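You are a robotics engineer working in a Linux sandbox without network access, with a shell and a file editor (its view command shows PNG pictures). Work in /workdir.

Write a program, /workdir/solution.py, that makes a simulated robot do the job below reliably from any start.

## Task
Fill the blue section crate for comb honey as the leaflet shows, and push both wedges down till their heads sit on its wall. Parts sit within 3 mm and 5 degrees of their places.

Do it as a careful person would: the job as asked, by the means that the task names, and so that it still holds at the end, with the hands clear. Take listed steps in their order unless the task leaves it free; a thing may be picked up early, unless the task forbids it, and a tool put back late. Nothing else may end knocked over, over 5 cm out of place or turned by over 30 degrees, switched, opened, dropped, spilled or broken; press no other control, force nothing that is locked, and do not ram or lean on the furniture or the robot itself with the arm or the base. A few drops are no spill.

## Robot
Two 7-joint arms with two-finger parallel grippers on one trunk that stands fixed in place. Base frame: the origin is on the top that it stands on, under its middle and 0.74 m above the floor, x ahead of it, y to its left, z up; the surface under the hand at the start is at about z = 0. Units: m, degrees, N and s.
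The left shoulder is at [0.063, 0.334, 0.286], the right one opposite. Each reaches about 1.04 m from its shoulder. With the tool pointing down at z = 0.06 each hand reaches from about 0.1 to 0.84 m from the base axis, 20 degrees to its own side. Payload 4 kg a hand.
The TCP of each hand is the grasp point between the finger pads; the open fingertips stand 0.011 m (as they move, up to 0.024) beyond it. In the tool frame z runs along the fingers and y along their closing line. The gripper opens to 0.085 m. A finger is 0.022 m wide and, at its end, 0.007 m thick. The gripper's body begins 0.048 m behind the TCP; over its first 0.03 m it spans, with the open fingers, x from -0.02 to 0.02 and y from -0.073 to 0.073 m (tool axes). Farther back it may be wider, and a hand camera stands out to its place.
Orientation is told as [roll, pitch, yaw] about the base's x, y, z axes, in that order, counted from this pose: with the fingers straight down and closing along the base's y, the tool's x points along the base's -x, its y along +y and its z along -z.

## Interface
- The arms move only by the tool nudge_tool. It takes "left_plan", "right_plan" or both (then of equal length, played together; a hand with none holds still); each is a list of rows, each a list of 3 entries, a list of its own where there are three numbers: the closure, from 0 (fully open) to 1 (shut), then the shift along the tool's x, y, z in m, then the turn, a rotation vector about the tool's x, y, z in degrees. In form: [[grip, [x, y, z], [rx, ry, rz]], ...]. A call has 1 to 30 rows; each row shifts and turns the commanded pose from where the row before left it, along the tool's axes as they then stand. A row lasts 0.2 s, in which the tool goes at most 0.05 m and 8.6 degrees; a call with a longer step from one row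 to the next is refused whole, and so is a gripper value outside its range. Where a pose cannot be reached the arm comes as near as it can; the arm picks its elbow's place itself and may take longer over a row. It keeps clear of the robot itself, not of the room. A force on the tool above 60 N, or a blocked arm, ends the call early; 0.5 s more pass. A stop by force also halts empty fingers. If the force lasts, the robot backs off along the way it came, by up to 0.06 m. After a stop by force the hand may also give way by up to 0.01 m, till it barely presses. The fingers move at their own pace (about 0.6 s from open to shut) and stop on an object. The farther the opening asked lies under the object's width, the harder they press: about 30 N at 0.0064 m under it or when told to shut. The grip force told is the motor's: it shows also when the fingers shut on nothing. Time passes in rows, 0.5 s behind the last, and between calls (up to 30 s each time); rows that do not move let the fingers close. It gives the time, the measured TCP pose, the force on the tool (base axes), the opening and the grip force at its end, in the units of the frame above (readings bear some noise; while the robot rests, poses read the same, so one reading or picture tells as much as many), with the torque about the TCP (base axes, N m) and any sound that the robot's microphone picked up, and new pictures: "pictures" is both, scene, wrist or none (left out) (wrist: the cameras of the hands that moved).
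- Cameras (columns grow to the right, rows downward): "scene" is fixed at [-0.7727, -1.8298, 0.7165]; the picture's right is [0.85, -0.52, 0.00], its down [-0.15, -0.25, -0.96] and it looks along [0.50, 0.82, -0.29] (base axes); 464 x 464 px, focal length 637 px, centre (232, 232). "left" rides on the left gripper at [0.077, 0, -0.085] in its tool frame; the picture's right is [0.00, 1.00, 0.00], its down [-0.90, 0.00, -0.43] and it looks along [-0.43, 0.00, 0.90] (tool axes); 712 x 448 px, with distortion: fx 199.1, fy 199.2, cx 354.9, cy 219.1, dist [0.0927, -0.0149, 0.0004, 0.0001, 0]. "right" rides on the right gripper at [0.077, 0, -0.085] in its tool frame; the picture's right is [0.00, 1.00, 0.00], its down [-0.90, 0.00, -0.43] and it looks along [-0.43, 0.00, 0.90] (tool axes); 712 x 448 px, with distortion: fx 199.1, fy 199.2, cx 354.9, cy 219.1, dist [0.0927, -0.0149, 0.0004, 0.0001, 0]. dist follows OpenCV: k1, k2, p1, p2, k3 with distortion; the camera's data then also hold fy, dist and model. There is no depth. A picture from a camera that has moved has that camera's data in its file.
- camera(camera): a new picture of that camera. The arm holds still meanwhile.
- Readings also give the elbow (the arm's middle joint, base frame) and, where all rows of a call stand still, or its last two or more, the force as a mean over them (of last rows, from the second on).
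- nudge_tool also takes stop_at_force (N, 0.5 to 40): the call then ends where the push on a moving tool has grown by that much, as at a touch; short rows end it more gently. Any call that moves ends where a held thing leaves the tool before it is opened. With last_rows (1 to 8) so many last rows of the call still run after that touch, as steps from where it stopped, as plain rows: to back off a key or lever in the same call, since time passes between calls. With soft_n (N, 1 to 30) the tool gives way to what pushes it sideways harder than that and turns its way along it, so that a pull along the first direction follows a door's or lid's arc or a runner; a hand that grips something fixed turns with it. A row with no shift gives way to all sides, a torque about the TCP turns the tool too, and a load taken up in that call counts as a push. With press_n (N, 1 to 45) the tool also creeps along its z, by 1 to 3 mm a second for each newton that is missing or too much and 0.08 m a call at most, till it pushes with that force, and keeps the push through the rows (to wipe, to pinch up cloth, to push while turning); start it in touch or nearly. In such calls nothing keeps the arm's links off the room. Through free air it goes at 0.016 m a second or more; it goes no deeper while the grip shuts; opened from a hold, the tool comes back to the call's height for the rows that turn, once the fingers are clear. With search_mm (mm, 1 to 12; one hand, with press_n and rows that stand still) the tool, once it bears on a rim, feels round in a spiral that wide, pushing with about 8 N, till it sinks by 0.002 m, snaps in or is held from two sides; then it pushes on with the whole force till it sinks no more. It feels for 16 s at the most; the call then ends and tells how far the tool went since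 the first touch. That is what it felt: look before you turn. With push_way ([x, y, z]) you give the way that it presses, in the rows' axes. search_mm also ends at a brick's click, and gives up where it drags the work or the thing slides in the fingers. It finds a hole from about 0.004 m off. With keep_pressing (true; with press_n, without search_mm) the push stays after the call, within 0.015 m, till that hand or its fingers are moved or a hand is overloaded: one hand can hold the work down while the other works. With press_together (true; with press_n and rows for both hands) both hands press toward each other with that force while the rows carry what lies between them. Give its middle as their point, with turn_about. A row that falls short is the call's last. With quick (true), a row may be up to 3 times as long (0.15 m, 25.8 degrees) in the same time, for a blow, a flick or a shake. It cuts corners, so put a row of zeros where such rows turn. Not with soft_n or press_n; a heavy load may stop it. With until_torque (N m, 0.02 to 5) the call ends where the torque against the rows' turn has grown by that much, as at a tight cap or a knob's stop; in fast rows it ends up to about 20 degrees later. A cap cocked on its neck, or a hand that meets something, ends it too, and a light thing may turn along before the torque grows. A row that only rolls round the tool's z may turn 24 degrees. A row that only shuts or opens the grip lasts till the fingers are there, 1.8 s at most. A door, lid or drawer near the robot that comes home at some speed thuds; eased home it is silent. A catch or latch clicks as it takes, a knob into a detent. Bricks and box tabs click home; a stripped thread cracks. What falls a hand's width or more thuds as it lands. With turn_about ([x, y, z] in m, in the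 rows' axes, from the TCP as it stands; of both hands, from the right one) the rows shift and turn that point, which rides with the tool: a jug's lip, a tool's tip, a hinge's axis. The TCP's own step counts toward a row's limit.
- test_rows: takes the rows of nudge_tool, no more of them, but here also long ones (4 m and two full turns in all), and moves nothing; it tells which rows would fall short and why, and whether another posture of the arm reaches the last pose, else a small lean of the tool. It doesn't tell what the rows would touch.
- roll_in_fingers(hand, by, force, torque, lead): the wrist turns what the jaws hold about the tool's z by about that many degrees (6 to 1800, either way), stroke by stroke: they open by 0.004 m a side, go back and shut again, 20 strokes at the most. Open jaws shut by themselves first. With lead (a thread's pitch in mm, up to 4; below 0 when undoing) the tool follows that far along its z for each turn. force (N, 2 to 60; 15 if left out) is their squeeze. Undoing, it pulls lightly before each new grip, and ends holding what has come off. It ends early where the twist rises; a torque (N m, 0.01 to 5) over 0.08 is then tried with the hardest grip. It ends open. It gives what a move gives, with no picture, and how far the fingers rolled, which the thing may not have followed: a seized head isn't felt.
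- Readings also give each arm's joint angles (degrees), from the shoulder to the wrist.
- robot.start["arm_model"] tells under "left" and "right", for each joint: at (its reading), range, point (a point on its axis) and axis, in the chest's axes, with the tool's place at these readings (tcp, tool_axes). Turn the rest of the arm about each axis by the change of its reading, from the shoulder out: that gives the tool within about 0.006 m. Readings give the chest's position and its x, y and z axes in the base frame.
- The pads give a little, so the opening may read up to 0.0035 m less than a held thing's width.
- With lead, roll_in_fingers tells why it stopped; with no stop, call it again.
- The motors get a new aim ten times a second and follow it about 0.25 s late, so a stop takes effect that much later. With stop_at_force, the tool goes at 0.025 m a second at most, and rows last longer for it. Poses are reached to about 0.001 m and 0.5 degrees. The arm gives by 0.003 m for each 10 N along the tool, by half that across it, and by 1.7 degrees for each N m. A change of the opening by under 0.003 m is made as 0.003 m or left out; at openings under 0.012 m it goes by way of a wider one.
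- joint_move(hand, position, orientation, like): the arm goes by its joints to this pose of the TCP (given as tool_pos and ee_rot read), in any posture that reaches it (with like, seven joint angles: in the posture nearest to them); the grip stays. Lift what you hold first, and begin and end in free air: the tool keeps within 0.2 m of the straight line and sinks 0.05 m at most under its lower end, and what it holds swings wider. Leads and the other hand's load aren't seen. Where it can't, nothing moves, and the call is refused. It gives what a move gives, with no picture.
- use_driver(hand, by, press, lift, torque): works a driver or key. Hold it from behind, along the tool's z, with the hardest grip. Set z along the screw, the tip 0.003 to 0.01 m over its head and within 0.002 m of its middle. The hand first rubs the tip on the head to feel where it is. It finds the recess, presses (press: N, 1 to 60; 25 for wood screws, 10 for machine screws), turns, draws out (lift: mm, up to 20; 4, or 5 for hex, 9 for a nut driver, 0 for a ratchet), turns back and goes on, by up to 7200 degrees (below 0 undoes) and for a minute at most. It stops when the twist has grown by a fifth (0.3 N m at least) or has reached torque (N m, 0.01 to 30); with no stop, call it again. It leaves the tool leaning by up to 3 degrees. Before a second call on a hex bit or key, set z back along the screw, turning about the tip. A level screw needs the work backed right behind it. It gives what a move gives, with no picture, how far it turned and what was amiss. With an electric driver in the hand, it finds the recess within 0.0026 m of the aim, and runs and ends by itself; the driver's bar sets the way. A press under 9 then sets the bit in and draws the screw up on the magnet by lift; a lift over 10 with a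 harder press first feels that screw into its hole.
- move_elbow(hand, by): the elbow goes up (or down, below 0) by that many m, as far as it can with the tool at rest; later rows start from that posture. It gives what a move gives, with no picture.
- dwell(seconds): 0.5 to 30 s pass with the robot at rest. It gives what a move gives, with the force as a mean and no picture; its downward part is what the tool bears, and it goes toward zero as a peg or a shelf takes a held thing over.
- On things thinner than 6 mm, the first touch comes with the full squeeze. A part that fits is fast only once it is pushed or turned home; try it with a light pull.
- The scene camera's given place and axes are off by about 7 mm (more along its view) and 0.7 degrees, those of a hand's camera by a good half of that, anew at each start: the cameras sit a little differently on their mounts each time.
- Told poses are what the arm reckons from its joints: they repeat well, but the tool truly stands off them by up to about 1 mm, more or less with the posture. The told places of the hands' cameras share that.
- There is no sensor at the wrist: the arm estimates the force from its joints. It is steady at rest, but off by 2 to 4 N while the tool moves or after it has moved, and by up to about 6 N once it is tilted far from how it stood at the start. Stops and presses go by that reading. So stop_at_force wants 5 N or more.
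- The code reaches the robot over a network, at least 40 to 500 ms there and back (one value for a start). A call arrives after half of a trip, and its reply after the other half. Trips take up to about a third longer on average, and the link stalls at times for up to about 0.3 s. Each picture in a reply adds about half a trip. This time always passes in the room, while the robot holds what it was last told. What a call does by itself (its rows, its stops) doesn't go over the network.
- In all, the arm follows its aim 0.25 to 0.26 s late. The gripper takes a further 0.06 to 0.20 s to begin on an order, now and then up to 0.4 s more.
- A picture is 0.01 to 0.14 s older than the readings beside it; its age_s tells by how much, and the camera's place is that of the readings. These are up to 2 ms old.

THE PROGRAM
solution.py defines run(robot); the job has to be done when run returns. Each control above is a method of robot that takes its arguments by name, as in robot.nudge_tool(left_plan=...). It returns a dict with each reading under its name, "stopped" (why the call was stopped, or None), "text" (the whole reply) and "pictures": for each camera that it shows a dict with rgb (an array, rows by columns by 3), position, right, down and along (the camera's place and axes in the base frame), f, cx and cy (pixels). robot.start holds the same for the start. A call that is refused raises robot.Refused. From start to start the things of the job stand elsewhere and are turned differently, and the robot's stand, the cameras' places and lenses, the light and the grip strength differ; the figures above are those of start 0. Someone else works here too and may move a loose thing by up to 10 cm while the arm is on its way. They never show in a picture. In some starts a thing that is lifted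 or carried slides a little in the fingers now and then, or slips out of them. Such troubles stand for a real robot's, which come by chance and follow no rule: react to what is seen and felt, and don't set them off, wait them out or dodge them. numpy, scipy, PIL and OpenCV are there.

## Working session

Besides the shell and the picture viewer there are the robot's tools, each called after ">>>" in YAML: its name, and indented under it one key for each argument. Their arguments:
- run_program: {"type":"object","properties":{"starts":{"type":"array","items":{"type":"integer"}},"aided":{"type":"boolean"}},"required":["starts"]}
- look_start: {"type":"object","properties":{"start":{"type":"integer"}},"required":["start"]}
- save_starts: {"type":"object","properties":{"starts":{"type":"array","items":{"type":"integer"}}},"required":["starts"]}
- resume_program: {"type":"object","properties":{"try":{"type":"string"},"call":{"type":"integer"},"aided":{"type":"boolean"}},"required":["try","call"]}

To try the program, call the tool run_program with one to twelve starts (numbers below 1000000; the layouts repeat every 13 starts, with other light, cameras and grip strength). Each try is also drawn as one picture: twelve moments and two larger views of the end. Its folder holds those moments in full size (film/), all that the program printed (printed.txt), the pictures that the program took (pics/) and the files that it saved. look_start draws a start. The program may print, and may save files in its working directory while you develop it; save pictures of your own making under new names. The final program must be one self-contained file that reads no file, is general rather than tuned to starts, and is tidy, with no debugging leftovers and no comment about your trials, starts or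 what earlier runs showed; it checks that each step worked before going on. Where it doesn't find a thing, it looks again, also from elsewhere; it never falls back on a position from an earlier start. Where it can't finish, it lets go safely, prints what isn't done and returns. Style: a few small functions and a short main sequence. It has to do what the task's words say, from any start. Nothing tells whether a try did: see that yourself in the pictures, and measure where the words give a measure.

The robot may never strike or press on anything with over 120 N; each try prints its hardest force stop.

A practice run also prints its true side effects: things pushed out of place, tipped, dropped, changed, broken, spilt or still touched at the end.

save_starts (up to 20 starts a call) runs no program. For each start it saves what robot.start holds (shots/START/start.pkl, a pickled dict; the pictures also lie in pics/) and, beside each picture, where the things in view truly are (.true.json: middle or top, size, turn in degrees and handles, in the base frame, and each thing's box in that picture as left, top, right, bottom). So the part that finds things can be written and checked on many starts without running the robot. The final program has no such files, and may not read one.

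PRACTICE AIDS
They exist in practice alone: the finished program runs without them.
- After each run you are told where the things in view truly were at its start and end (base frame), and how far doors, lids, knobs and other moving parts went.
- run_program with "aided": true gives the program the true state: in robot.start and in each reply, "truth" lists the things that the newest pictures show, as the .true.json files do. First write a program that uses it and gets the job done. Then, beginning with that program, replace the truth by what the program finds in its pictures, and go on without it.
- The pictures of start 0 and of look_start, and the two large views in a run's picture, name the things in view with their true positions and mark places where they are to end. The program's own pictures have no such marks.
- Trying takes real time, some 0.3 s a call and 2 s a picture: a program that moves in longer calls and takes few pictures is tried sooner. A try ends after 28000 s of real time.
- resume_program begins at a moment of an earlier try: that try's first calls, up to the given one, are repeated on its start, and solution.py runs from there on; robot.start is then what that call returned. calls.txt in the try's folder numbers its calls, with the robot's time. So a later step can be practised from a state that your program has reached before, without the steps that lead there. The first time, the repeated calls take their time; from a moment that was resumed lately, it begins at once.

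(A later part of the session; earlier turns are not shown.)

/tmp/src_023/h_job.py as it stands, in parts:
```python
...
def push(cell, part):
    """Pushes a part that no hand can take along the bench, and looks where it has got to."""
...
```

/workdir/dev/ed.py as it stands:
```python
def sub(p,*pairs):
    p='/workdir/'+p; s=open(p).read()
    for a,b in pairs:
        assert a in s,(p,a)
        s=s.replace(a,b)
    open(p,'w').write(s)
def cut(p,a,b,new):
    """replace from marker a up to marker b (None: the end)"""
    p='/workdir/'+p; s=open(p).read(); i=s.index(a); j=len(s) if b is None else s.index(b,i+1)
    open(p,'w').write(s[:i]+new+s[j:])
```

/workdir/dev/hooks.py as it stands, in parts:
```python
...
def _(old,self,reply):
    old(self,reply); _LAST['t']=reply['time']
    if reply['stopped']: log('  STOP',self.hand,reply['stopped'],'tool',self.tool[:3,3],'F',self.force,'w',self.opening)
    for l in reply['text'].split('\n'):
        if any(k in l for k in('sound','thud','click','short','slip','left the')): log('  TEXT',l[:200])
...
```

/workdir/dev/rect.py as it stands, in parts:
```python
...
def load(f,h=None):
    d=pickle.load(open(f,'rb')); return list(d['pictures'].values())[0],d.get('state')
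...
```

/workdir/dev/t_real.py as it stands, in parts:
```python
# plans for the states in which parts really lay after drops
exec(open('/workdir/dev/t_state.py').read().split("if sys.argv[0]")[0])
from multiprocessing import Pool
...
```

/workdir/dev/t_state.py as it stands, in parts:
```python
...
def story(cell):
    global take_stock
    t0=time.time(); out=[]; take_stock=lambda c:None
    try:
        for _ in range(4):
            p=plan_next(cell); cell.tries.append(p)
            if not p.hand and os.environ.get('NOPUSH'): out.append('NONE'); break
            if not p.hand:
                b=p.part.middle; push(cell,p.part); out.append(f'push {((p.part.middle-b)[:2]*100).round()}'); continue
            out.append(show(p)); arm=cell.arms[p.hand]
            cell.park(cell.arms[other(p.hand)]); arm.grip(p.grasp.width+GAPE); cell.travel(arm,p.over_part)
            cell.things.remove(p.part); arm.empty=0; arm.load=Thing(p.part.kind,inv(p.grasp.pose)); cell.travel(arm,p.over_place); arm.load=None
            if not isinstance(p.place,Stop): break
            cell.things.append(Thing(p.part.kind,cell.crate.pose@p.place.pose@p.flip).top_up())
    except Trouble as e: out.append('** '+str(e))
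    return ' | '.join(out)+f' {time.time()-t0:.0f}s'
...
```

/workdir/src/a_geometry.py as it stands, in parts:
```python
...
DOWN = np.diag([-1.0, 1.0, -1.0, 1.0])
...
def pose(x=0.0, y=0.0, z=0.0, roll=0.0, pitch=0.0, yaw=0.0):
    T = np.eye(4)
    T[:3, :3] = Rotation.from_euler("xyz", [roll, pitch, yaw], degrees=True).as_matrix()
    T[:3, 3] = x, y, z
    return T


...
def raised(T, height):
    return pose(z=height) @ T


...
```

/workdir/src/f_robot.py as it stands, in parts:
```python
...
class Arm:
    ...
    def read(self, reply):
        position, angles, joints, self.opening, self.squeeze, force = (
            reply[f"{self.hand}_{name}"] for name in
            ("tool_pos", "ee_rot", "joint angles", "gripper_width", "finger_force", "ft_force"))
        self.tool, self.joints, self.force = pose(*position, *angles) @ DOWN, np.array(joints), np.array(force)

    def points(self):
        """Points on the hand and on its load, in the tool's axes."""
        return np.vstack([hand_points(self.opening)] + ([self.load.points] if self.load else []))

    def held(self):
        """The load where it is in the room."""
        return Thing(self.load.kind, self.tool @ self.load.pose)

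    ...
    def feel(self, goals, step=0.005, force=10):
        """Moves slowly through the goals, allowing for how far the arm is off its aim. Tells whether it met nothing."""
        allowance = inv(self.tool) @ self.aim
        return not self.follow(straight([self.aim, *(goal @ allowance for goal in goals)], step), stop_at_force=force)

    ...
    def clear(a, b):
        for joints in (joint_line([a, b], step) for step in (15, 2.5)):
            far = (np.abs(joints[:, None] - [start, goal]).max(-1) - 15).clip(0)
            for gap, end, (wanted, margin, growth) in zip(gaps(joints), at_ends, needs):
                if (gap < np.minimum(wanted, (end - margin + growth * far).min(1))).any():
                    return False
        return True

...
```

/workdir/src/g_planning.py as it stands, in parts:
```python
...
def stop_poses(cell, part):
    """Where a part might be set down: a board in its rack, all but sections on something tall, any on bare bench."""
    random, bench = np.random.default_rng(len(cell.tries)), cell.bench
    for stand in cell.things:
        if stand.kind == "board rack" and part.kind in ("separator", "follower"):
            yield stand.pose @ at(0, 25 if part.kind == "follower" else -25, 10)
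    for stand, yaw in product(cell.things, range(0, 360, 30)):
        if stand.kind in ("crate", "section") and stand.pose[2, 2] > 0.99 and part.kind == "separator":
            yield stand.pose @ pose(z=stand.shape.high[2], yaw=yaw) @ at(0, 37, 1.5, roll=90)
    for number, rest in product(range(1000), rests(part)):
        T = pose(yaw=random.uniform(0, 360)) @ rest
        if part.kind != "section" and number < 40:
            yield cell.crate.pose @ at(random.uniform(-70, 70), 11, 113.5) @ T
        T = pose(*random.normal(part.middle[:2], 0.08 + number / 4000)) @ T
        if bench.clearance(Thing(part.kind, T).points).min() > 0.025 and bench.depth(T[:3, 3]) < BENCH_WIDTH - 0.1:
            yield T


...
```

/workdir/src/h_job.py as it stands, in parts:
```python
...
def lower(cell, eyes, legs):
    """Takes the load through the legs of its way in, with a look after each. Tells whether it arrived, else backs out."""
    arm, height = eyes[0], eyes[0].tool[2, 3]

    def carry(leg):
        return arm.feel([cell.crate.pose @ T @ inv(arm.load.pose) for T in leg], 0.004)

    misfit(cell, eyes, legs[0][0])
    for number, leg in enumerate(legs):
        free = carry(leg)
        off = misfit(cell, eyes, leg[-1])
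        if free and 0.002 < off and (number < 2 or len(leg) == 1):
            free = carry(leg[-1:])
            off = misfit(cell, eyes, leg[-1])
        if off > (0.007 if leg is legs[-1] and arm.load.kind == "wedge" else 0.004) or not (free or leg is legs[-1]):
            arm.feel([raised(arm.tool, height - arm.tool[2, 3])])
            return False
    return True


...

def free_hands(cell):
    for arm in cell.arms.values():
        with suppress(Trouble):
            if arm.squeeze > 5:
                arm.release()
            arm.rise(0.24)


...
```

```bash
cd /workdir; python - <<'E'
exec(open('dev/ed.py').read())
sub('src/h_job.py',("Takes the load through the legs of its way in, with a look after each. Tells whether it arrived, else backs out.","Takes the load through the legs of its way in, looking after each. Tells whether it arrived, else backs out."))
sub('dev/t_state.py',("""            if not p.hand and os.environ.get('NOPUSH'): out.append('NONE'); break
            if not p.hand:
                b=p.part.middle; push(cell,p.part); out.append(f'push {((p.part.middle-b)[:2]*100).round()}'); continue
""",""))
E
export OMP_NUM_THREADS=1; time python dev/t_plan.py 2>&1 | cut -c1-220; time python dev/t_real.py "[0,1,9,12,14,15,24,47]"
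```

```text
0 r9/20[32,0.5] r13/20[28,0.7] l9/20[36,0.4] r5/0[37,0.6] l4/10[28,0.5] r6/10[31,0.7] r10/20[31,0.5] r4/10[28,1.0] Pr0 Pr0 60s
1 l5/0(z17,t4)[29,0.6] l15/40(z17,t5)[-] l12/30(z16,t6)[37,0.7] l11/20[30,0.9] r3/0[30,0.7] l2/0[28,0.8] l11/0(z17,t3)[29,0.8] l3/0[29,0.8] Pr0 Pl0 124s
2 l6/10[28,0.4] l8/30[28,0.8] l3/10[30,0.7] r5/30[25,0.5] l3/0[31,0.7] l3/0[28,0.8] l2/10[27,1.0] l0/0[30,0.9] Pl0 Pl0 39s
3 l5/0[35,0.5] r15/40[26,0.8] r8/30[31,1.0] l7/30[26,0.8] r6/0[29,0.7] l3/10[30,0.7] r3/10[29,0.9] l0/0[31,0.9] Pl15 Pl0 45s
4 l7/0[36,0.4] r10/30[31,1.0] r8/30[25,0.9] r5/0[27,0.6] l4/10[26,0.8] l3/10[25,0.5] r3/10[28,1.0] l0/0[30,0.9] Pr0 Pl0 51s
5 l3/0[32,0.6] l1/0[29,0.8] l1/0[29,0.8] l3/0[28,0.8] l2/0[28,0.8] l1/0[23,0.8] l0/0(z16,t0)[27,1.0] l0/0[28,0.9] Pl0 Pl0 18s
6 l3/0[37,0.5] r6/0[28,0.8] r2/0[29,0.8] r6/10[32,0.8] l4/0[30,0.6] r1/0[31,0.8] l5/0[33,1.0] l5/0(z17,t0)[34,0.9] Pl0 Pl0 35s
7 l3/0[27,0.8] l1/0[33,0.8] l1/0[33,0.8] r8/30[26,0.9] l3/0[28,0.8] l3/0[27,0.8] l3/10[27,0.9] l2/0[28,1.0] Pl0 Pl0 37s
8 l3/0[28,0.5] l12/20[29,0.8] l5/20[30,0.8] r7/30[27,0.8] l3/0[32,0.8] l2/0[28,0.8] l2/20[27,1.0] l0/0[27,1.0] Pl0 Pl0 32s
9 l3/0[38,0.7] r6/30[28,0.9] r2/10[30,0.9] r19/30[30,0.9] l7/40[29,1.0] l3/0[27,1.0] l4/20[27,0.8] l1/0[26,0.8] Pl0 Pl0 37s
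10 l4/10[27,0.8] l7/30[39,1.0] l5/20[28,0.9] l12/20[34,1.0] l3/0[29,1.0] l2/0[27,0.8] l2/0[32,0.8] l1/0[36,0.7] Pl0 Pl0 35s
11 l8/20[27,0.6] r7/20[30,0.4] r2/10[31,0.8] r5/0[32,0.8] r2/0[34,0.7] l5/0[28,0.8] l2/10[27,1.0] l1/0[30,0.9] Pr0 Pl0 41s
12 r3/0(z17,t1)[35,1.0] r5/30[32,1.0] r4/20[28,1.0] r11/30[34,0.9] r7/20[30,0.9] r3/10[24,1.0] r6/30[27,0.7] r1/0[27,0.5] Pr0 Pr15 56s
71
0 ('018_start0', 27, 'separator') [ 0.21 -0.38  0.07] up [-0.4 -0.   0.9]: in r e10 w3 lean 8>30 4s
1 ('018_start0', 90, 'section') [ 0.37 -0.3   0.06] up [0.  0.5 0.8]: STOP z-0 l e11 w3 lean 8>40 | in l e4 w48 lean 10>10 27s
9 ('018_start4', 35, 'separator') [ 0.21 -0.08  0.05] up [-0.3 -0.8  0.5]: STOP z109 r e4 w74 lean 34>0 | in r e21 w3 lean 90>20 40s
12 ('018_start6', 68, 'section') [0.23 0.05 0.14] up [-0.1 -0.2  1. ]: STOP z0 l e1 w48 lean 13>0 | in l e0 w48 lean 0>0 16s
14 ('018_start8', 126, 'follower') [0.21 0.81 0.11] up [-1.  0.  0.]: STOP z119 l e12 w10 lean 0>90 | in l e12 w56 lean 40>50 14s
15 ('018_start8', 159, 'wedge') [0.29 0.64 0.01] up [ 0. -1. -0.]: STOP z123 l e5 w24 lean 1>0 | in l e10 w24 lean 50>40 12s
24 ('019_start11', 27, 'separator') [0.28 0.54 0.02] up [ 0.  -0.8  0.6]: STOP z10 l e14 w3 lean 61>40 | in l e8 w3 lean 20>20 27s
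47 ('022_start1006', 40, 'wedge') [0.79 0.37 0.01] up [-0.   1.   0.2]: STOP z123 l e2 w24 lean 19>10 | in l e10 w24 lean 40>50 9s
real	5m20.611s
user	9m59.167s
sys	0m1.012s

real	1m28.338s
user	2m34.293s
sys	0m1.156s
```

```bash
cd /workdir; python - <<'E'
exec(open('dev/ed.py').read())
sub('src/g_planning.py',("for stand, yaw in product(cell.things, range(0, 360, 30)):","for yaw, stand in product(range(0, 360, 30), cell.things):"))
E
python dev/build.py; cat > dev/lint.py <<'E'
import ast,re,builtins
s=open('/workdir/solution.py').read(); t=ast.parse(s)
top={}
for n in t.body:
    if isinstance(n,(ast.FunctionDef,ast.ClassDef)): top[n.name]=n
    elif isinstance(n,ast.Assign):
        for x in ast.walk(n.targets[0]):
            if isinstance(x,ast.Name): top[x.id]=n
    elif isinstance(n,(ast.Import,ast.ImportFrom)):
        for a in n.names: top[(a.asname or a.name)]=n
loads=[n.id for n in ast.walk(t) if isinstance(n,ast.Name) and isinstance(n.ctx,ast.Load)]
attrs=[n.attr for n in ast.walk(t) if isinstance(n,ast.Attribute) and isinstance(n.ctx,ast.Load)]
print('unused top',[k for k in top if k not in loads])
print('unused methods',[m.name for c in t.body if isinstance(c,ast.ClassDef) for m in c.body if isinstance(m,ast.FunctionDef) and m.name not in attrs and not m.name.startswith('__')])
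print('unused attrs',{n.attr for n in ast.walk(t) if isinstance(n,ast.Attribute) and isinstance(n.ctx,ast.Store) and n.attr not in attrs})
for f in ast.walk(t):
    if isinstance(f,ast.FunctionDef):
        st={n.id for n in ast.walk(f) if isinstance(n,ast.Name) and isinstance(n.ctx,ast.Store)}|{a.arg for g in ast.walk(f) if isinstance(g,(ast.FunctionDef,ast.Lambda)) for a in g.args.args}|{g.name for g in ast.walk(f) if isinstance(g,ast.FunctionDef)}-{f.name}|{h.name for h in ast.walk(f) if isinstance(h,ast.ExceptHandler)}
        ld={n.id for n in ast.walk(f) if isinstance(n,ast.Name) and isinstance(n.ctx,ast.Load)}
        if st-ld-{'_','self',None}: print(f.name,'unused',st-ld-{'_','self',None})
        if st&set(top): print(f.name,'shadows',st&set(top))
        if f in t.body and ld-st-set(top)-set(dir(builtins)): print(f.name,'undefined',ld-st-set(top)-set(dir(builtins)))
        if f.end_lineno-f.lineno>27: print(f.name,'long',f.end_lineno-f.lineno)
E
python dev/lint.py; grep -n "#" solution.py | grep -v -- "-----"; grep -n -B3 -A2 -- "# -----" solution.py | head -90
```

```text
1806 lines
unused top ['run']
unused methods []
unused attrs {'force'}
turned undefined {'angles'}
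tumbles long 30
route long 50
__init__ long 28
way unused {'side', 'beside'}
153:# Each has its origin in the middle of its foot, x along its length and z up.
716:# The material a thing is told by, the height of its foot, and the height above that at which it shows best.
1053:    # For each gap: how much is wanted, how much less than at an end will do, and how that grows by the degree.
1261:        # The front row leans outward, which leaves room for a finger between the rows.
1306:# A hold is a pose on a side of the part (z out of it, y the closing line), the width there,
1307:# how deep the fingers may reach, and where along that side. The makeshift ones only serve to reach a stop.
1320:# Roll and pitch at which parts rest on the bench so that they can be taken from there to their places.
21-    """A step did not work."""
22-
23-
24:# ---------------------------------------------------------------- geometry
25-
26-def pose(x=0.0, y=0.0, z=0.0, roll=0.0, pitch=0.0, yaw=0.0):
--
149-        return points[self.distance(points) > -0.1 * MM]
150-
151-
152:# ---------------------------------------------------------------- the parts
153-# Each has its origin in the middle of its foot, x along its length and z up.
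154-
--
251-        return np.minimum(z, np.maximum(z - LEAFLET_HEIGHT, off_slope))
252-
253-
254:# ---------------------------------------------------------------- the arms' shape and reach
255-
256-SHOULDER = {"left": np.array([0.06, 0.33, 0.2857]), "right": np.array([0.06, -0.33, 0.2857])}
--
391-        return self.gap(apply(np.reshape(tools, (-1, 4, 4)), points)).min(1)
392-
393-
394:# ---------------------------------------------------------------- pictures
395-
396-BENCH_SHADE = (-0.09, -0.19, 4.7)
--
555-    bench.stations, bench.feet = grid[0, :, 1], ndimage.maximum_filter1d(feet, 11)
556-
557-
558:# ---------------------------------------------------------------- fitting shapes to pictures
559-
560-def slack(x, y, z, roll, pitch, yaw):
--
709-    camera.mount = max(tried, key=lambda entry: entry[0])[1]
710-
711-
712:# ---------------------------------------------------------------- finding things
713-
714-GRID, VOXEL = 0.004, 0.005
--
875-    return max(tried, key=lambda entry: entry[0])[1]
876-
877-
878:# ---------------------------------------------------------------- moving and looking
879-
880-ROW_LIMIT = np.array([0.046, 8.0])
--
1219-                yield joints[i]
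1220-
1221-
1222:# ---------------------------------------------------------------- planning
1223-
1224-OUT_OF_REACH = 100
--
1502-    return min(options, key=lambda option: option[0])[1:]
1503-
1504-
1505:# ---------------------------------------------------------------- knowing where things are
1506-
1507-STOCK = {"crate": 1, "section": 4, "separator": 1, "follower": 1, "wedge rack": 1, "wedge": 2}
--
1630-    return share > SEEN and (apart(seen, place.pose) < limits).all()
1631-
1632-
1633:# ---------------------------------------------------------------- the job
1634-
1635-MOST_TROUBLES, MOST_FETCHES = 10, 24
```

```bash
cd /workdir; python - <<'E'
exec(open('dev/ed.py').read())
cut('src/f_robot.py','        position, angles, joints, self.opening','    def points(','''        position, angles, joints, self.opening, self.squeeze = (
            reply[f"{self.hand}_{name}"] for name in ("tool_pos", "ee_rot", "joint angles", "gripper_width", "finger_force"))
        self.tool, self.joints = pose(*position, *angles) @ DOWN, np.array(joints)

''')
sub('src/f_robot.py',('''            reply[f"{self.hand}_{name}"] for name in ("tool_pos",''','''            reply[f"{self.hand}_{name}"]
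            for name in ("tool_pos",'''))
sub('dev/hooks.py',("old(self,reply); _LAST['t']","old(self,reply); self.force=np.array(reply[self.hand+'_ft_force']); _LAST['t']"))
sub('src/h_job.py',('''def free_hands(cell):
    for arm in cell.arms.values():
        with suppress(Trouble):
''','''def free_hands(cell):
    """Lowers what a hand still holds till it rests, lets go, and lifts the hands clear."""
    for arm in cell.arms.values():
        with suppress(Trouble):
            if arm.load:
                arm.feel([raised(arm.tool, -arm.held().points[:, 2].min())])
'''))
E
python dev/build.py; python dev/lint.py; cp -r src /tmp/src_024
```

```text
1809 lines
unused top ['run']
unused methods []
unused attrs set()
turned undefined {'angles'}
tumbles long 30
route long 50
__init__ long 28
way unused {'beside', 'side'}
```

>>> run_program:
  starts: [400,401,402,403,404,405,406,407,408,409]

```text
start 400: the program ran to its end; ended at 858 s after 466 calls; force stops 0; side effects: none; picture: runs/024_start400/film.png
truly, at the start (base frame, m): section crate middle [0.197, 0.516, 0.038], turned 176.0 degrees; slotted separator middle [0.113, 0.74, 0.047], turned 112.0 degrees; honey section middle [0.338, 0.195, 0.054], turned 90.0 degrees; honey section middle [0.161, 0.224, 0.054], turned 98.0 degrees; honey section middle [0.22, 0.379, 0.054], turned 19.0 degrees; honey section middle [0.028, 0.215, 0.054], turned -141.0 degrees; follower board middle [0.067, 0.722, 0.078], turned 112.0 degrees; wedge middle [0.264, 0.685, 0.051], turned 106.0 degrees; wedge middle [0.244, 0.752, 0.051], turned 106.0 degrees; board rack middle [0.09, 0.731, 0.021], turned 112.0 degrees; wedge rack middle [0.256, 0.719, 0.03], turned 106.0 degrees; section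 crate leaflet middle [-0.155, 0.403, 0.133], turned 94.0 degrees
truly, at the end (base frame, m): section crate middle [0.196, 0.517, 0.038], turned 176.0 degrees; slotted separator middle [0.195, 0.506, 0.051], turned 176.0 degrees; honey section middle [0.252, 0.528, 0.059], turned 176.0 degrees; honey section middle [0.138, 0.484, 0.059], turned 176.0 degrees; honey section middle [0.248, 0.476, 0.059], turned -4.0 degrees; honey section middle [0.142, 0.535, 0.059], turned -4.0 degrees; follower board middle [0.199, 0.561, 0.073], turned -4.0 degrees; wedge middle [0.135, 0.581, 0.064], turned 176.0 degrees; wedge middle [0.265, 0.571, 0.064], turned 175.0 degrees; board rack middle [0.091, 0.731, 0.021], turned 111.0 degrees; new disc middle [0.155, -0.625, 0.009], turned 160.0 degrees; wedge rack middle [0.256, 0.718, 0.03], turned 106.0 degrees; section crate leaflet middle [-0.155, 0.403, 0.133], turned 94.0 degrees; cracked disc middle [0.285, -0.625, 0.009], turned 50.0 degrees
truly, parts that move: yellow fittings box lid flap turns from 90 (shut) to 0 (open) degrees: 0 at the start, 0 to 0 on the way, 0 at the end; yellow fittings box left lid wing turns from 90 (shut) to 0 (open) degrees: 0 at the start, 0 to 0 on the way, 0 at the end; yellow fittings box lid turns from 90 (shut) to 0 (open) degrees: 0 at the start, 0 to 0 on the way, 0 at the end; yellow fittings box right lid wing turns from 90 (shut) to 0 (open) degrees: 0 at the start, 0 to 0 on the way, 0 at the end
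The crate is filled and wedged.

start 401: the program ran to its end; ended at 765 s after 440 calls; force stops 0; side effects: none; picture: runs/024_start401/film.png
truly, at the start (base frame, m): section crate middle [0.223, 0.246, 0.038], turned 87.0 degrees; slotted separator middle [0.238, 0.569, 0.047], turned 105.0 degrees; honey section middle [0.396, 0.171, 0.054], turned 99.0 degrees; honey section middle [0.229, 0.026, 0.054], turned 105.0 degrees; honey section middle [0.389, 0.331, 0.054], turned 22.0 degrees; honey section middle [0.077, 0.192, 0.054], turned -54.0 degrees; follower board middle [0.19, 0.556, 0.078], turned 105.0 degrees; wedge middle [0.344, 0.434, 0.051], turned 89.0 degrees; wedge middle [0.345, 0.504, 0.051], turned 89.0 degrees; wedge rack middle [0.347, 0.469, 0.03], turned 89.0 degrees; board rack middle [0.214, 0.563, 0.021], turned 105.0 degrees; scrap tray middle [0.275, -0.305, 0.015], turned 90.0 degrees
truly, at the end (base frame, m): section crate middle [0.224, 0.246, 0.038], turned 87.0 degrees; slotted separator middle [0.213, 0.246, 0.051], turned -93.0 degrees; honey section middle [0.236, 0.191, 0.059], turned 87.0 degrees; honey section middle [0.185, 0.193, 0.059], turned 87.0 degrees; honey section middle [0.19, 0.303, 0.059], turned 87.0 degrees; honey section middle [0.241, 0.3, 0.059], turned -93.0 degrees; follower board middle [0.267, 0.244, 0.073], turned -93.0 degrees; wedge middle [0.28, 0.178, 0.064], turned 88.0 degrees; wedge middle [0.286, 0.308, 0.064], turned 87.0 degrees; board rack middle [0.214, 0.563, 0.021], turned 105.0 degrees; new disc middle [0.205, -0.775, 0.009], turned 160.0 degrees
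truly, parts that move: yellow fittings box lid flap turns from 90 (shut) to 0 (open) degrees: 0 at the start, 0 to 0 on the way, 0 at the end; yellow fittings box lid turns from 90 (shut) to 0 (open) degrees: 0 at the start, 0 to 0 on the way, 0 at the end; yellow fittings box left lid wing turns from 90 (shut) to 0 (open) degrees: 0 at the start, 0 to 0 on the way, 0 at the end
The crate is filled and wedged.

start 402: the program ran to its end; ended at 870 s after 473 calls; force stops 0; side effects: none; picture: runs/024_start402/film.png
truly, at the start (base frame, m): section crate middle [0.275, -0.481, 0.038], turned -177.0 degrees; slotted separator middle [0.199, -0.71, 0.047], turned -63.0 degrees; honey section middle [0.004, -0.205, 0.054], turned -132.0 degrees; honey section middle [0.032, -0.501, 0.054], turned -33.0 degrees; honey section middle [0.132, -0.161, 0.054], turned -102.0 degrees; honey section middle [0.238, -0.29, 0.054], turned -116.0 degrees; follower board middle [0.244, -0.687, 0.078], turned -63.0 degrees; wedge middle [0.053, -0.675, 0.051], turned -93.0 degrees; wedge middle [0.049, -0.745, 0.051], turned -93.0 degrees; section crate leaflet middle [0.514, -0.385, 0.133], turned -87.0 degrees; board rack middle [0.222, -0.698, 0.021], turned -63.0 degrees
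truly, at the end (base frame, m): section crate middle [0.275, -0.48, 0.038], turned -176.0 degrees; slotted separator middle [0.276, -0.491, 0.051], turned 4.0 degrees; honey section middle [0.219, -0.469, 0.059], turned -176.0 degrees; honey section middle [0.222, -0.52, 0.059], turned 4.0 degrees; honey section middle [0.329, -0.462, 0.059], turned -176.0 degrees; honey section middle [0.332, -0.513, 0.059], turned -176.0 degrees; follower board middle [0.272, -0.436, 0.073], turned 4.0 degrees; wedge middle [0.206, -0.425, 0.064], turned -176.0 degrees; wedge middle [0.336, -0.417, 0.064], turned -176.0 degrees; wedge rack middle [0.049, -0.71, 0.03], turned -93.0 degrees; cracked disc middle [0.065, 0.625, 0.009], turned -130.0 degrees; board rack middle [0.221, -0.699, 0.021], turned -64.0 degrees
truly, parts that move: yellow fittings box lid flap turns from 90 (shut) to 0 (open) degrees: 0 at the start, 0 to 0 on the way, 0 at the end; yellow fittings box right lid wing turns from 90 (shut) to 0 (open) degrees: 0 at the start, 0 to 0 on the way, 0 at the end; yellow fittings box lid turns from 90 (shut) to 0 (open) degrees: 0 at the start, 0 to 0 on the way, 0 at the end; yellow fittings box left lid wing turns from 90 (shut) to 0 (open) degrees: 0 at the start, 0 to 0 on the way, 0 at the end
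The crate is filled and wedged.

start 403: the program ran to its end; ended at 1144 s after 634 calls; force stops 0; side effects: none; picture: runs/024_start403/film.png
truly, at the start (base frame, m): section crate middle [0.216, -0.371, 0.038], turned 90.0 degrees; slotted separator middle [0.238, -0.698, 0.047], turned -80.0 degrees; honey section middle [0.01, -0.211, 0.054], turned -78.0 degrees; honey section middle [0.094, -0.151, 0.054], turned -90.0 degrees; honey section middle [0.192, -0.138, 0.054], turned -95.0 degrees; honey section middle [0.284, -0.156, 0.054], turned -74.0 degrees; follower board middle [0.287, -0.689, 0.078], turned -80.0 degrees; wedge middle [0.123, -0.543, 0.051], turned -93.0 degrees; wedge middle [0.118, -0.612, 0.051], turned -93.0 degrees; wedge rack middle [0.119, -0.577, 0.03], turned -93.0 degrees; board rack middle [0.263, -0.693, 0.021], turned -80.0 degrees; section crate leaflet middle [0.483, -0.357, 0.133], turned -82.0 degrees
truly, at the end (base frame, m): section crate middle [0.217, -0.375, 0.038], turned 90.0 degrees; slotted separator middle [0.205, -0.375, 0.051], turned -90.0 degrees; honey section middle [0.18, -0.43, 0.059], turned 90.0 degrees; honey section middle [0.179, -0.32, 0.059], turned -90.0 degrees; honey section middle [0.231, -0.322, 0.059], turned -90.0 degrees; honey section middle [0.231, -0.43, 0.059], turned -90.0 degrees; follower board middle [0.261, -0.375, 0.073], turned -90.0 degrees; wedge middle [0.276, -0.439, 0.064], turned 90.0 degrees; wedge middle [0.275, -0.309, 0.064], turned 90.0 degrees; wedge rack middle [0.118, -0.579, 0.03], turned -94.0 degrees; board rack middle [0.263, -0.693, 0.021], turned -80.0 degrees
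truly, parts that move: yellow fittings box lid flap turns from 90 (shut) to 0 (open) degrees: 0 at the start, 0 to 0 on the way, 0 at the end; yellow fittings box right lid wing turns from 90 (shut) to 0 (open) degrees: 0 at the start, 0 to 0 on the way, 0 at the end; yellow fittings box lid turns from 90 (shut) to 0 (open) degrees: 0 at the start, 0 to 0 on the way, 0 at the end; yellow fittings box left lid wing turns from 90 (shut) to 0 (open) degrees: 0 at the start, 0 to 0 on the way, 0 at the end; yellow fittings box right back ear turns from 90 (shut) to 0 (open) degrees: 0 at the start, 0 to 0 on the way, 0 at the end
Trouble: lost sight of the wedge in the hand
Trouble: the wedge slipped out
The crate is filled and wedged.

start 404: the program ran to its end; ended at 1685 s after 753 calls; force stops 0; side effects: none; picture: runs/024_start404/film.png
truly, at the start (base frame, m): section crate middle [0.162, 0.058, 0.038], turned -90.0 degrees; slotted separator middle [0.18, -0.211, 0.047], turned -74.0 degrees; honey section middle [0.217, 0.392, 0.054], turned 63.0 degrees; honey section middle [0.04, 0.224, 0.054], turned -6.0 degrees; honey section middle [0.23, 0.269, 0.054], turned 8.0 degrees; honey section middle [-0.001, 0.095, 0.054], turned -6.0 degrees; follower board middle [0.229, -0.198, 0.078], turned -74.0 degrees; wedge middle [0.028, -0.147, 0.051], turned -112.0 degrees; wedge middle [0.002, -0.212, 0.051], turned -112.0 degrees; section crate leaflet middle [0.424, 0.104, 0.133], turned -85.0 degrees; board rack middle [0.205, -0.204, 0.021], turned -74.0 degrees
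truly, at the end (base frame, m): section crate middle [0.161, 0.058, 0.038], turned -90.0 degrees; slotted separator middle [0.172, 0.058, 0.051], turned 90.0 degrees; honey section middle [0.146, 0.003, 0.059], turned -90.0 degrees; honey section middle [0.198, 0.112, 0.059], turned 90.0 degrees; honey section middle [0.146, 0.112, 0.059], turned 90.0 degrees; honey section middle [0.198, 0.003, 0.059], turned 90.0 degrees; follower board middle [0.117, 0.058, 0.073], turned -90.0 degrees; wedge middle [0.102, -0.007, 0.064], turned -90.0 degrees; wedge middle [0.102, 0.123, 0.064], turned -90.0 degrees; scrap tray middle [0.075, 0.655, 0.015], turned -90.0 degrees; yellow fittings box left lid wing middle [0.014, -0.652, 0.002], turned to 0.0 degrees (shut 90.0, open 0.0); yellow fittings box lid middle [0.115, -0.655, 0.002], turned to 0.0 degrees (shut 90.0, open 0.0); yellow fittings box lid flap middle [0.115, -0.565, 0.002], turned to 0.0 degrees (shut 90.0, open 0.0); yellow fittings box back wall middle [0.115, -0.751, 0.002], turned to -0.0 degrees (shut 90.0, open 0.0); yellow fittings box left back ear middle [0.004, -0.751, 0.002], turned to 0.0 degrees (shut 90.0, open 0.0); yellow fittings box right lid wing middle [0.215, -0.652, 0.002], turned to 0.0 degrees (shut 90.0, open 0.0)
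truly, parts that move: yellow fittings box left lid wing turns from 90 (shut) to 0 (open) degrees: 0 at the start, 0 to 0 on the way, 0 at the end; yellow fittings box lid turns from 90 (shut) to 0 (open) degrees: 0 at the start, 0 to 0 on the way, 0 at the end; yellow fittings box lid flap turns from 90 (shut) to 0 (open) degrees: 0 at the start, 0 to 0 on the way, 0 at the end; yellow fittings box back wall turns from 90 (shut) to 0 (open) degrees: -0 at the start, -0 to -0 on the way, -0 at the end; yellow fittings box left back ear turns from 90 (shut) to 0 (open) degrees: 0 at the start, 0 to 0 on the way, 0 at the end; yellow fittings box right lid wing turns from 90 (shut) to 0 (open) degrees: 0 at the start, 0 to 0 on the way, 0 at the end; yellow fittings box right back ear turns from 90 (shut) to 0 (open) degrees: 0 at the start, 0 to 0 on the way, 0 at the end
Trouble: the left arm can't get there: it found no way there; nothing moved
Trouble: the follower slipped out
Trouble: lost sight of the wedge in the hand
The crate is filled and wedged.

start 405: the program ran to its end; ended at 741 s after 455 calls; force stops 0; side effects: none; picture: runs/024_start405/film.png
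truly, at the start (base frame, m): section crate middle [0.215, 0.462, 0.038], turned 91.0 degrees; slotted separator middle [0.178, 0.804, 0.047], turned 86.0 degrees; honey section middle [0.344, 0.485, 0.054], turned -107.0 degrees; honey section middle [0.35, 0.272, 0.054], turned -47.0 degrees; honey section middle [0.196, 0.231, 0.054], turned 89.0 degrees; honey section middle [0.054, 0.167, 0.054], turned -30.0 degrees; follower board middle [0.128, 0.807, 0.078], turned 86.0 degrees; wedge middle [0.366, 0.649, 0.051], turned 86.0 degrees; wedge middle [0.371, 0.718, 0.051], turned 86.0 degrees; scrap tray middle [0.275, -0.105, 0.015], turned 90.0 degrees; wedge rack middle [0.371, 0.683, 0.03], turned 86.0 degrees
truly, at the end (base frame, m): section crate middle [0.215, 0.461, 0.038], turned 90.0 degrees; slotted separator middle [0.204, 0.461, 0.051], turned 90.0 degrees; honey section middle [0.178, 0.516, 0.059], turned -90.0 degrees; honey section middle [0.23, 0.516, 0.059], turned -90.0 degrees; honey section middle [0.229, 0.406, 0.059], turned 90.0 degrees; honey section middle [0.178, 0.406, 0.059], turned 90.0 degrees; follower board middle [0.259, 0.461, 0.073], turned 90.0 degrees; wedge middle [0.274, 0.396, 0.064], turned 90.0 degrees; wedge middle [0.275, 0.526, 0.064], turned 90.0 degrees; section crate leaflet middle [-0.068, 0.608, 0.133], turned 96.0 degrees; new disc middle [0.205, -0.575, 0.009], turned 160.0 degrees; board rack middle [0.153, 0.805, 0.021], turned 86.0 degrees; cracked disc middle [0.335, -0.575, 0.009], turned 50.0 degrees; wedge rack middle [0.37, 0.683, 0.03], turned 86.0 degrees
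truly, parts that move: yellow fittings box lid flap turns from 90 (shut) to 0 (open) degrees: 0 at the start, 0 to 0 on the way, 0 at the end; yellow fittings box right lid wing turns from 90 (shut) to 0 (open) degrees: 0 at the start, 0 to 0 on the way, 0 at the end; yellow fittings box lid turns from 90 (shut) to 0 (open) degrees: 0 at the start, 0 to 0 on the way, 0 at the end; yellow fittings box left lid wing turns from 90 (shut) to 0 (open) degrees: 0 at the start, 0 to 0 on the way, 0 at the end
The crate is filled and wedged.

start 406: the program ran to its end; ended at 884 s after 437 calls; force stops 0; side effects: none; picture: runs/024_start406/film.png
truly, at the start (base frame, m): section crate middle [0.201, -0.294, 0.038], turned 88.0 degrees; slotted separator middle [0.228, -0.003, 0.047], turned 81.0 degrees; honey section middle [0.108, -0.637, 0.054], turned -72.0 degrees; honey section middle [0.293, -0.519, 0.054], turned 173.0 degrees; honey section middle [0.373, -0.312, 0.054], turned 42.0 degrees; honey section middle [0.049, -0.482, 0.054], turned -82.0 degrees; follower board middle [0.178, 0.005, 0.078], turned 81.0 degrees; wedge middle [0.373, -0.078, 0.051], turned 91.0 degrees; wedge middle [0.372, -0.008, 0.051], turned 91.0 degrees; wedge rack middle [0.375, -0.043, 0.03], turned 91.0 degrees; scrap tray middle [0.275, -0.905, 0.015], turned 90.0 degrees; board rack middle [0.203, 0.001, 0.021], turned 81.0 degrees
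truly, at the end (base frame, m): section crate middle [0.202, -0.295, 0.038], turned 88.0 degrees; slotted separator middle [0.191, -0.294, 0.051], turned 88.0 degrees; honey section middle [0.214, -0.35, 0.059], turned -92.0 degrees; honey section middle [0.163, -0.348, 0.059], turned 88.0 degrees; honey section middle [0.218, -0.242, 0.059], turned 88.0 degrees; honey section middle [0.167, -0.238, 0.059], turned 88.0 degrees; follower board middle [0.245, -0.297, 0.073], turned 88.0 degrees; wedge middle [0.264, -0.232, 0.064], turned 88.0 degrees; wedge middle [0.259, -0.362, 0.064], turned 88.0 degrees; fittings box leaflet middle [-0.094, 0.55, 0.133], turned 90.0 degrees; section crate leaflet middle [-0.113, -0.347, 0.133], turned 89.0 degrees
truly, parts that move: yellow fittings box left back ear turns from 90 (shut) to 0 (open) degrees: 0 at the start, 0 to 0 on the way, 0 at the end; yellow fittings box left side turns from 90 (shut) to 0 (open) degrees: 0 at the start, 0 to 0 on the way, 0 at the end; yellow fittings box left lid wing turns from 90 (shut) to 0 (open) degrees: 0 at the start, 0 to 0 on the way, 0 at the end; yellow fittings box back wall turns from 90 (shut) to 0 (open) degrees: -0 at the start, -0 to -0 on the way, -0 at the end; yellow fittings box lid turns from 90 (shut) to 0 (open) degrees: 0 at the start, 0 to 0 on the way, 0 at the end; yellow fittings box right side turns from 90 (shut) to 0 (open) degrees: 0 at the start, 0 to 0 on the way, 0 at the end; yellow fittings box right front ear turns from 90 (shut) to 0 (open) degrees: -0 at the start, -0 to -0 on the way, -0 at the end; yellow fittings box right back ear turns from 90 (shut) to 0 (open) degrees: 0 at the start, 0 to 0 on the way, 0 at the end
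The crate is filled and wedged.

start 407: the program ran to its end; ended at 1296 s after 647 calls; force stops 0; side effects: none; picture: runs/024_start407/film.png
truly, at the start (base frame, m): section crate middle [0.207, -0.338, 0.038], turned 93.0 degrees; slotted separator middle [0.18, -0.062, 0.047], turned 71.0 degrees; honey section middle [0.372, -0.55, 0.054], turned 75.0 degrees; honey section middle [0.362, -0.285, 0.054], turned -43.0 degrees; honey section middle [0.21, -0.562, 0.054], turned 3.0 degrees; honey section middle [0.067, -0.468, 0.054], turned 73.0 degrees; follower board middle [0.132, -0.046, 0.078], turned 71.0 degrees; wedge middle [0.319, -0.106, 0.051], turned 58.0 degrees; wedge middle [0.355, -0.046, 0.051], turned 58.0 degrees; wedge rack middle [0.339, -0.077, 0.03], turned 58.0 degrees; scrap tray middle [0.275, -0.905, 0.015], turned 90.0 degrees
truly, at the end (base frame, m): section crate middle [0.211, -0.336, 0.038], turned 93.0 degrees; slotted separator middle [0.201, -0.337, 0.051], turned 93.0 degrees; honey section middle [0.223, -0.28, 0.059], turned -177.0 degrees; honey section middle [0.229, -0.389, 0.059], turned 93.0 degrees; honey section middle [0.172, -0.283, 0.059], turned 93.0 degrees; honey section middle [0.178, -0.393, 0.059], turned 93.0 degrees; follower board middle [0.256, -0.333, 0.073], turned 93.0 degrees; wedge middle [0.267, -0.267, 0.064], turned 93.0 degrees; wedge middle [0.275, -0.397, 0.064], turned 93.0 degrees; fittings box leaflet middle [-0.094, 0.55, 0.133], turned 90.0 degrees; yellow fittings box right side middle [0.124, 0.602, 0.002], turned to 0.0 degrees (shut 90.0, open 0.0); yellow fittings box right back ear middle [0.125, 0.501, 0.002], turned to 0.0 degrees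 (shut 90.0, open 0.0); yellow fittings box middle [0.235, 0.602, 0.002], turned 180.0 degrees; yellow fittings box back wall middle [0.235, 0.501, 0.002], turned to -0.0 degrees (shut 90.0, open 0.0); yellow fittings box right lid wing middle [0.135, 0.402, 0.002], turned to 0.0 degrees (shut 90.0, open 0.0); section crate leaflet middle [-0.109, -0.33, 0.133], turned 88.0 degrees
truly, parts that move: yellow fittings box left back ear turns from 90 (shut) to 0 (open) degrees: 0 at the start, 0 to 0 on the way, 0 at the end; yellow fittings box left side turns from 90 (shut) to 0 (open) degrees: 0 at the start, 0 to 0 on the way, 0 at the end; yellow fittings box left lid wing turns from 90 (shut) to 0 (open) degrees: 0 at the start, 0 to 0 on the way, 0 at the end; yellow fittings box back wall turns from 90 (shut) to 0 (open) degrees: -0 at the start, -0 to -0 on the way, -0 at the end; yellow fittings box lid turns from 90 (shut) to 0 (open) degrees: 0 at the start, 0 to 0 on the way, 0 at the end; yellow fittings box right side turns from 90 (shut) to 0 (open) degrees: 0 at the start, 0 to 0 on the way, 0 at the end; yellow fittings box right back ear turns from 90 (shut) to 0 (open) degrees: 0 at the start, 0 to 0 on the way, 0 at the end; yellow fittings box right lid wing turns from 90 (shut) to 0 (open) degrees: 0 at the start, 0 to 0 on the way, 0 at the end
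Trouble: the section slipped out
Trouble: the section doesn't go in
The crate is filled and wedged.

start 408: the program ran to its end; ended at 748 s after 445 calls; force stops 0; side effects: none; picture: runs/024_start408/film.png
truly, at the start (base frame, m): section crate middle [0.587, 0.178, 0.038], turned 44.0 degrees; slotted separator middle [0.628, 0.498, 0.047], turned 59.0 degrees; honey section middle [0.418, -0.05, 0.054], turned 71.0 degrees; honey section middle [0.351, 0.063, 0.054], turned -137.0 degrees; honey section middle [0.385, 0.25, 0.054], turned 70.0 degrees; honey section middle [0.508, 0.347, 0.054], turned 131.0 degrees; follower board middle [0.585, 0.523, 0.078], turned 59.0 degrees; wedge middle [0.635, 0.372, 0.051], turned 30.0 degrees; wedge middle [0.696, 0.408, 0.051], turned 30.0 degrees; section crate leaflet middle [0.332, 0.579, 0.133], turned 47.0 degrees; board rack middle [0.606, 0.51, 0.021], turned 59.0 degrees; wedge rack middle [0.667, 0.388, 0.03], turned 30.0 degrees
truly, at the end (base frame, m): section crate middle [0.59, 0.176, 0.038], turned 44.0 degrees; slotted separator middle [0.582, 0.184, 0.051], turned 44.0 degrees; honey section middle [0.639, 0.203, 0.059], turned 44.0 degrees; honey section middle [0.604, 0.24, 0.059], turned -137.0 degrees; honey section middle [0.525, 0.165, 0.059], turned 44.0 degrees; honey section middle [0.561, 0.128, 0.059], turned 44.0 degrees; follower board middle [0.62, 0.143, 0.073], turned 44.0 degrees; wedge middle [0.677, 0.177, 0.064], turned 44.0 degrees; wedge middle [0.583, 0.087, 0.064], turned 44.0 degrees; section crate leaflet middle [0.332, 0.579, 0.133], turned 47.0 degrees; cracked disc middle [-0.17, -0.573, 0.009], turned 5.0 degrees; board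 rack middle [0.606, 0.51, 0.021], turned 59.0 degrees
truly, parts that move: yellow fittings box lid flap turns from 90 (shut) to 0 (open) degrees: 0 at the start, 0 to 0 on the way, 0 at the end
The crate is filled and wedged.

start 409: the program ran to its end; ended at 761 s after 439 calls; force stops 0; side effects: none; picture: runs/024_start409/film.png
truly, at the start (base frame, m): section crate middle [0.267, 0.078, 0.038], turned 112.0 degrees; slotted separator middle [0.261, -0.186, 0.047], turned -105.0 degrees; honey section middle [0.087, 0.209, 0.054], turned 35.0 degrees; honey section middle [0.062, 0.108, 0.054], turned -170.0 degrees; honey section middle [0.191, 0.349, 0.054], turned -53.0 degrees; honey section middle [0.323, 0.332, 0.054], turned -155.0 degrees; follower board middle [0.309, -0.199, 0.078], turned -105.0 degrees; wedge middle [0.105, 0.013, 0.051], turned -96.0 degrees; wedge middle [0.099, -0.057, 0.051], turned -96.0 degrees; section crate leaflet middle [0.52, 0.054, 0.133], turned -89.0 degrees; board rack middle [0.285, -0.193, 0.021], turned -105.0 degrees; wedge rack middle [0.1, -0.022, 0.03], turned -96.0 degrees
truly, at the end (base frame, m): section crate middle [0.267, 0.076, 0.038], turned 112.0 degrees; slotted separator middle [0.257, 0.072, 0.051], turned -68.0 degrees; honey section middle [0.254, 0.012, 0.059], turned -68.0 degrees; honey section middle [0.213, 0.112, 0.059], turned 112.0 degrees; honey section middle [0.26, 0.132, 0.059], turned -68.0 degrees; honey section middle [0.301, 0.031, 0.059], turned 112.0 degrees; follower board middle [0.308, 0.093, 0.073], turned -68.0 degrees; wedge middle [0.298, 0.159, 0.064], turned 112.0 degrees; wedge middle [0.347, 0.039, 0.064], turned 112.0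 degrees; yellow fittings box left lid wing middle [0.064, -0.602, 0.002], turned to 0.0 degrees (shut 90.0, open 0.0); yellow fittings box left back ear middle [0.054, -0.702, 0.002], turned to 0.0 degrees (shut 90.0, open 0.0); scrap tray middle [0.125, 0.705, 0.015], turned -90.0 degrees; yellow fittings box lid middle [0.165, -0.605, 0.002], turned to 0.0 degrees (shut 90.0, open 0.0); yellow fittings box back wall middle [0.165, -0.701, 0.002], turned to -0.0 degrees (shut 90.0, open 0.0); yellow fittings box lid flap middle [0.165, -0.515, 0.002], turned to 0.0 degrees (shut 90.0, open 0.0); yellow fittings box left side middle [0.054, -0.802, 0.002], turned to 0.0 degrees (shut 90.0, open 0.0)
truly, parts that move: yellow fittings box right lid wing turns from 90 (shut) to 0 (open) degrees: 0 at the start, 0 to 0 on the way, 0 at the end; yellow fittings box right back ear turns from 90 (shut) to 0 (open) degrees: 0 at the start, 0 to 0 on the way, 0 at the end; yellow fittings box lid flap turns from 90 (shut) to 0 (open) degrees: 0 at the start, 0 to 0 on the way, 0 at the end; yellow fittings box lid turns from 90 (shut) to 0 (open) degrees: 0 at the start, 0 to 0 on the way, 0 at the end; yellow fittings box left lid wing turns from 90 (shut) to 0 (open) degrees: 0 at the start, 0 to 0 on the way, 0 at the end; yellow fittings box left back ear turns from 90 (shut) to 0 (open) degrees: 0 at the start, 0 to 0 on the way, 0 at the end; yellow fittings box back wall turns from 90 (shut) to 0 (open) degrees: -0 at the start, -0 to -0 on the way, -0 at the end; yellow fittings box left side turns from 90 (shut) to 0 (open) degrees: 0 at the start, 0 to 0 on the way, 0 at the end
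The crate is filled and wedged.
```

```bash
cd /workdir; ls runs/024_start407 runs/024_start407/film; ls runs/024_start407/pics | wc -l; ls runs/024_start407/pics | tail -12; ls shots/0 shots/0/pics; python -c "
import json,glob
print(json.dumps(json.load(open(glob.glob('shots/0/pics/*scene.true.json')[0])))[:1800])"
```

```text
runs/024_start407:
calls.txt
film
film.png
pics
printed.txt
solution.py

runs/024_start407/film:
00_0s.png
01_41s.png
02_92s.png
03_123s.png
04_198s.png
05_295s.png
06_416s.png
07_578s.png
08_810s.png
09_950s.png
10_1110s.png
11_1296s.png
388
666_right.json
666_right.png
678_left.json
678_left.png
686_left.json
686_left.png
689_left.json
689_left.png
696_right.json
696_right.png
699_right.json
699_right.png
shots/0:
pics
start.pkl

shots/0/pics:
000_left.json
000_left.png
000_left.true.json
000_right.json
000_right.png
000_right.true.json
000_scene.json
000_scene.png
000_scene.true.json
{"time_s": 0.0, "things": [{"name": "section crate", "centre": [0.216, -0.371, 0.038], "size": [0.228, 0.133, 0.075], "yaw": 90.0, "tilt": 0, "foot_top_z": [0.0, 0.075], "box": [223, 249, 301, 301]}, {"name": "slotted separator", "centre": [0.238, -0.698, 0.047], "size": [0.236, 0.003, 0.074], "yaw": -80.0, "tilt": 0, "foot_top_z": [0.01, 0.084], "box": [302, 284, 376, 337]}, {"name": "honey section", "centre": [0.01, -0.211, 0.054], "size": [0.108, 0.048, 0.108], "yaw": -78.0, "tilt": 0, "foot_top_z": [0.0, 0.108], "box": [156, 243, 191, 289]}, {"name": "honey section", "centre": [0.094, -0.151, 0.054], "size": [0.108, 0.048, 0.108], "yaw": -90.0, "tilt": 0, "foot_top_z": [0.0, 0.108], "box": [174, 234, 191, 251]}, {"name": "honey section", "centre": [0.192, -0.138, 0.054], "size": [0.108, 0.048, 0.108], "yaw": -95.0, "tilt": 0, "foot_top_z": [0.0, 0.108], "box":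 [223, 235, 228, 256]}, {"name": "honey section", "centre": [0.284, -0.156, 0.054], "size": [0.108, 0.048, 0.108], "yaw": -74.0, "tilt": 0, "foot_top_z": [0.0, 0.108], "box": [224, 226, 258, 264]}, {"name": "follower board", "centre": [0.287, -0.689, 0.078], "size": [0.216, 0.01, 0.135], "yaw": -80.0, "tilt": 0, "foot_top_z": [0.01, 0.145], "box": [316, 268, 386, 332]}, {"name": "wedge", "centre": [0.123, -0.543, 0.051], "size": [0.024, 0.02, 0.082], "yaw": -93.0, "tilt": 0, "foot_top_z": [0.01, 0.092], "box": [261, 281, 272, 295]}, {"name": "wedge", "centre": [0.118, -0.612, 0.051], "size": [0.024, 0.02, 0.082], "yaw": -93.0, "tilt": 0, "foot_top_z": [0.01, 0.092], "box": [274, 290, 286, 305]}, {"name": "wedge rack", "centre": [0.119, -0.577, 0.03], "size": [0.13, 0.06, 0.06], "yaw": -93.0, "tilt": 0, "foot_top_z": [0.0, 0.06], "box": [250, 292, 294, 331]}, {"name": "board rack", "centre": [0.263, -0.693, 0.02
```

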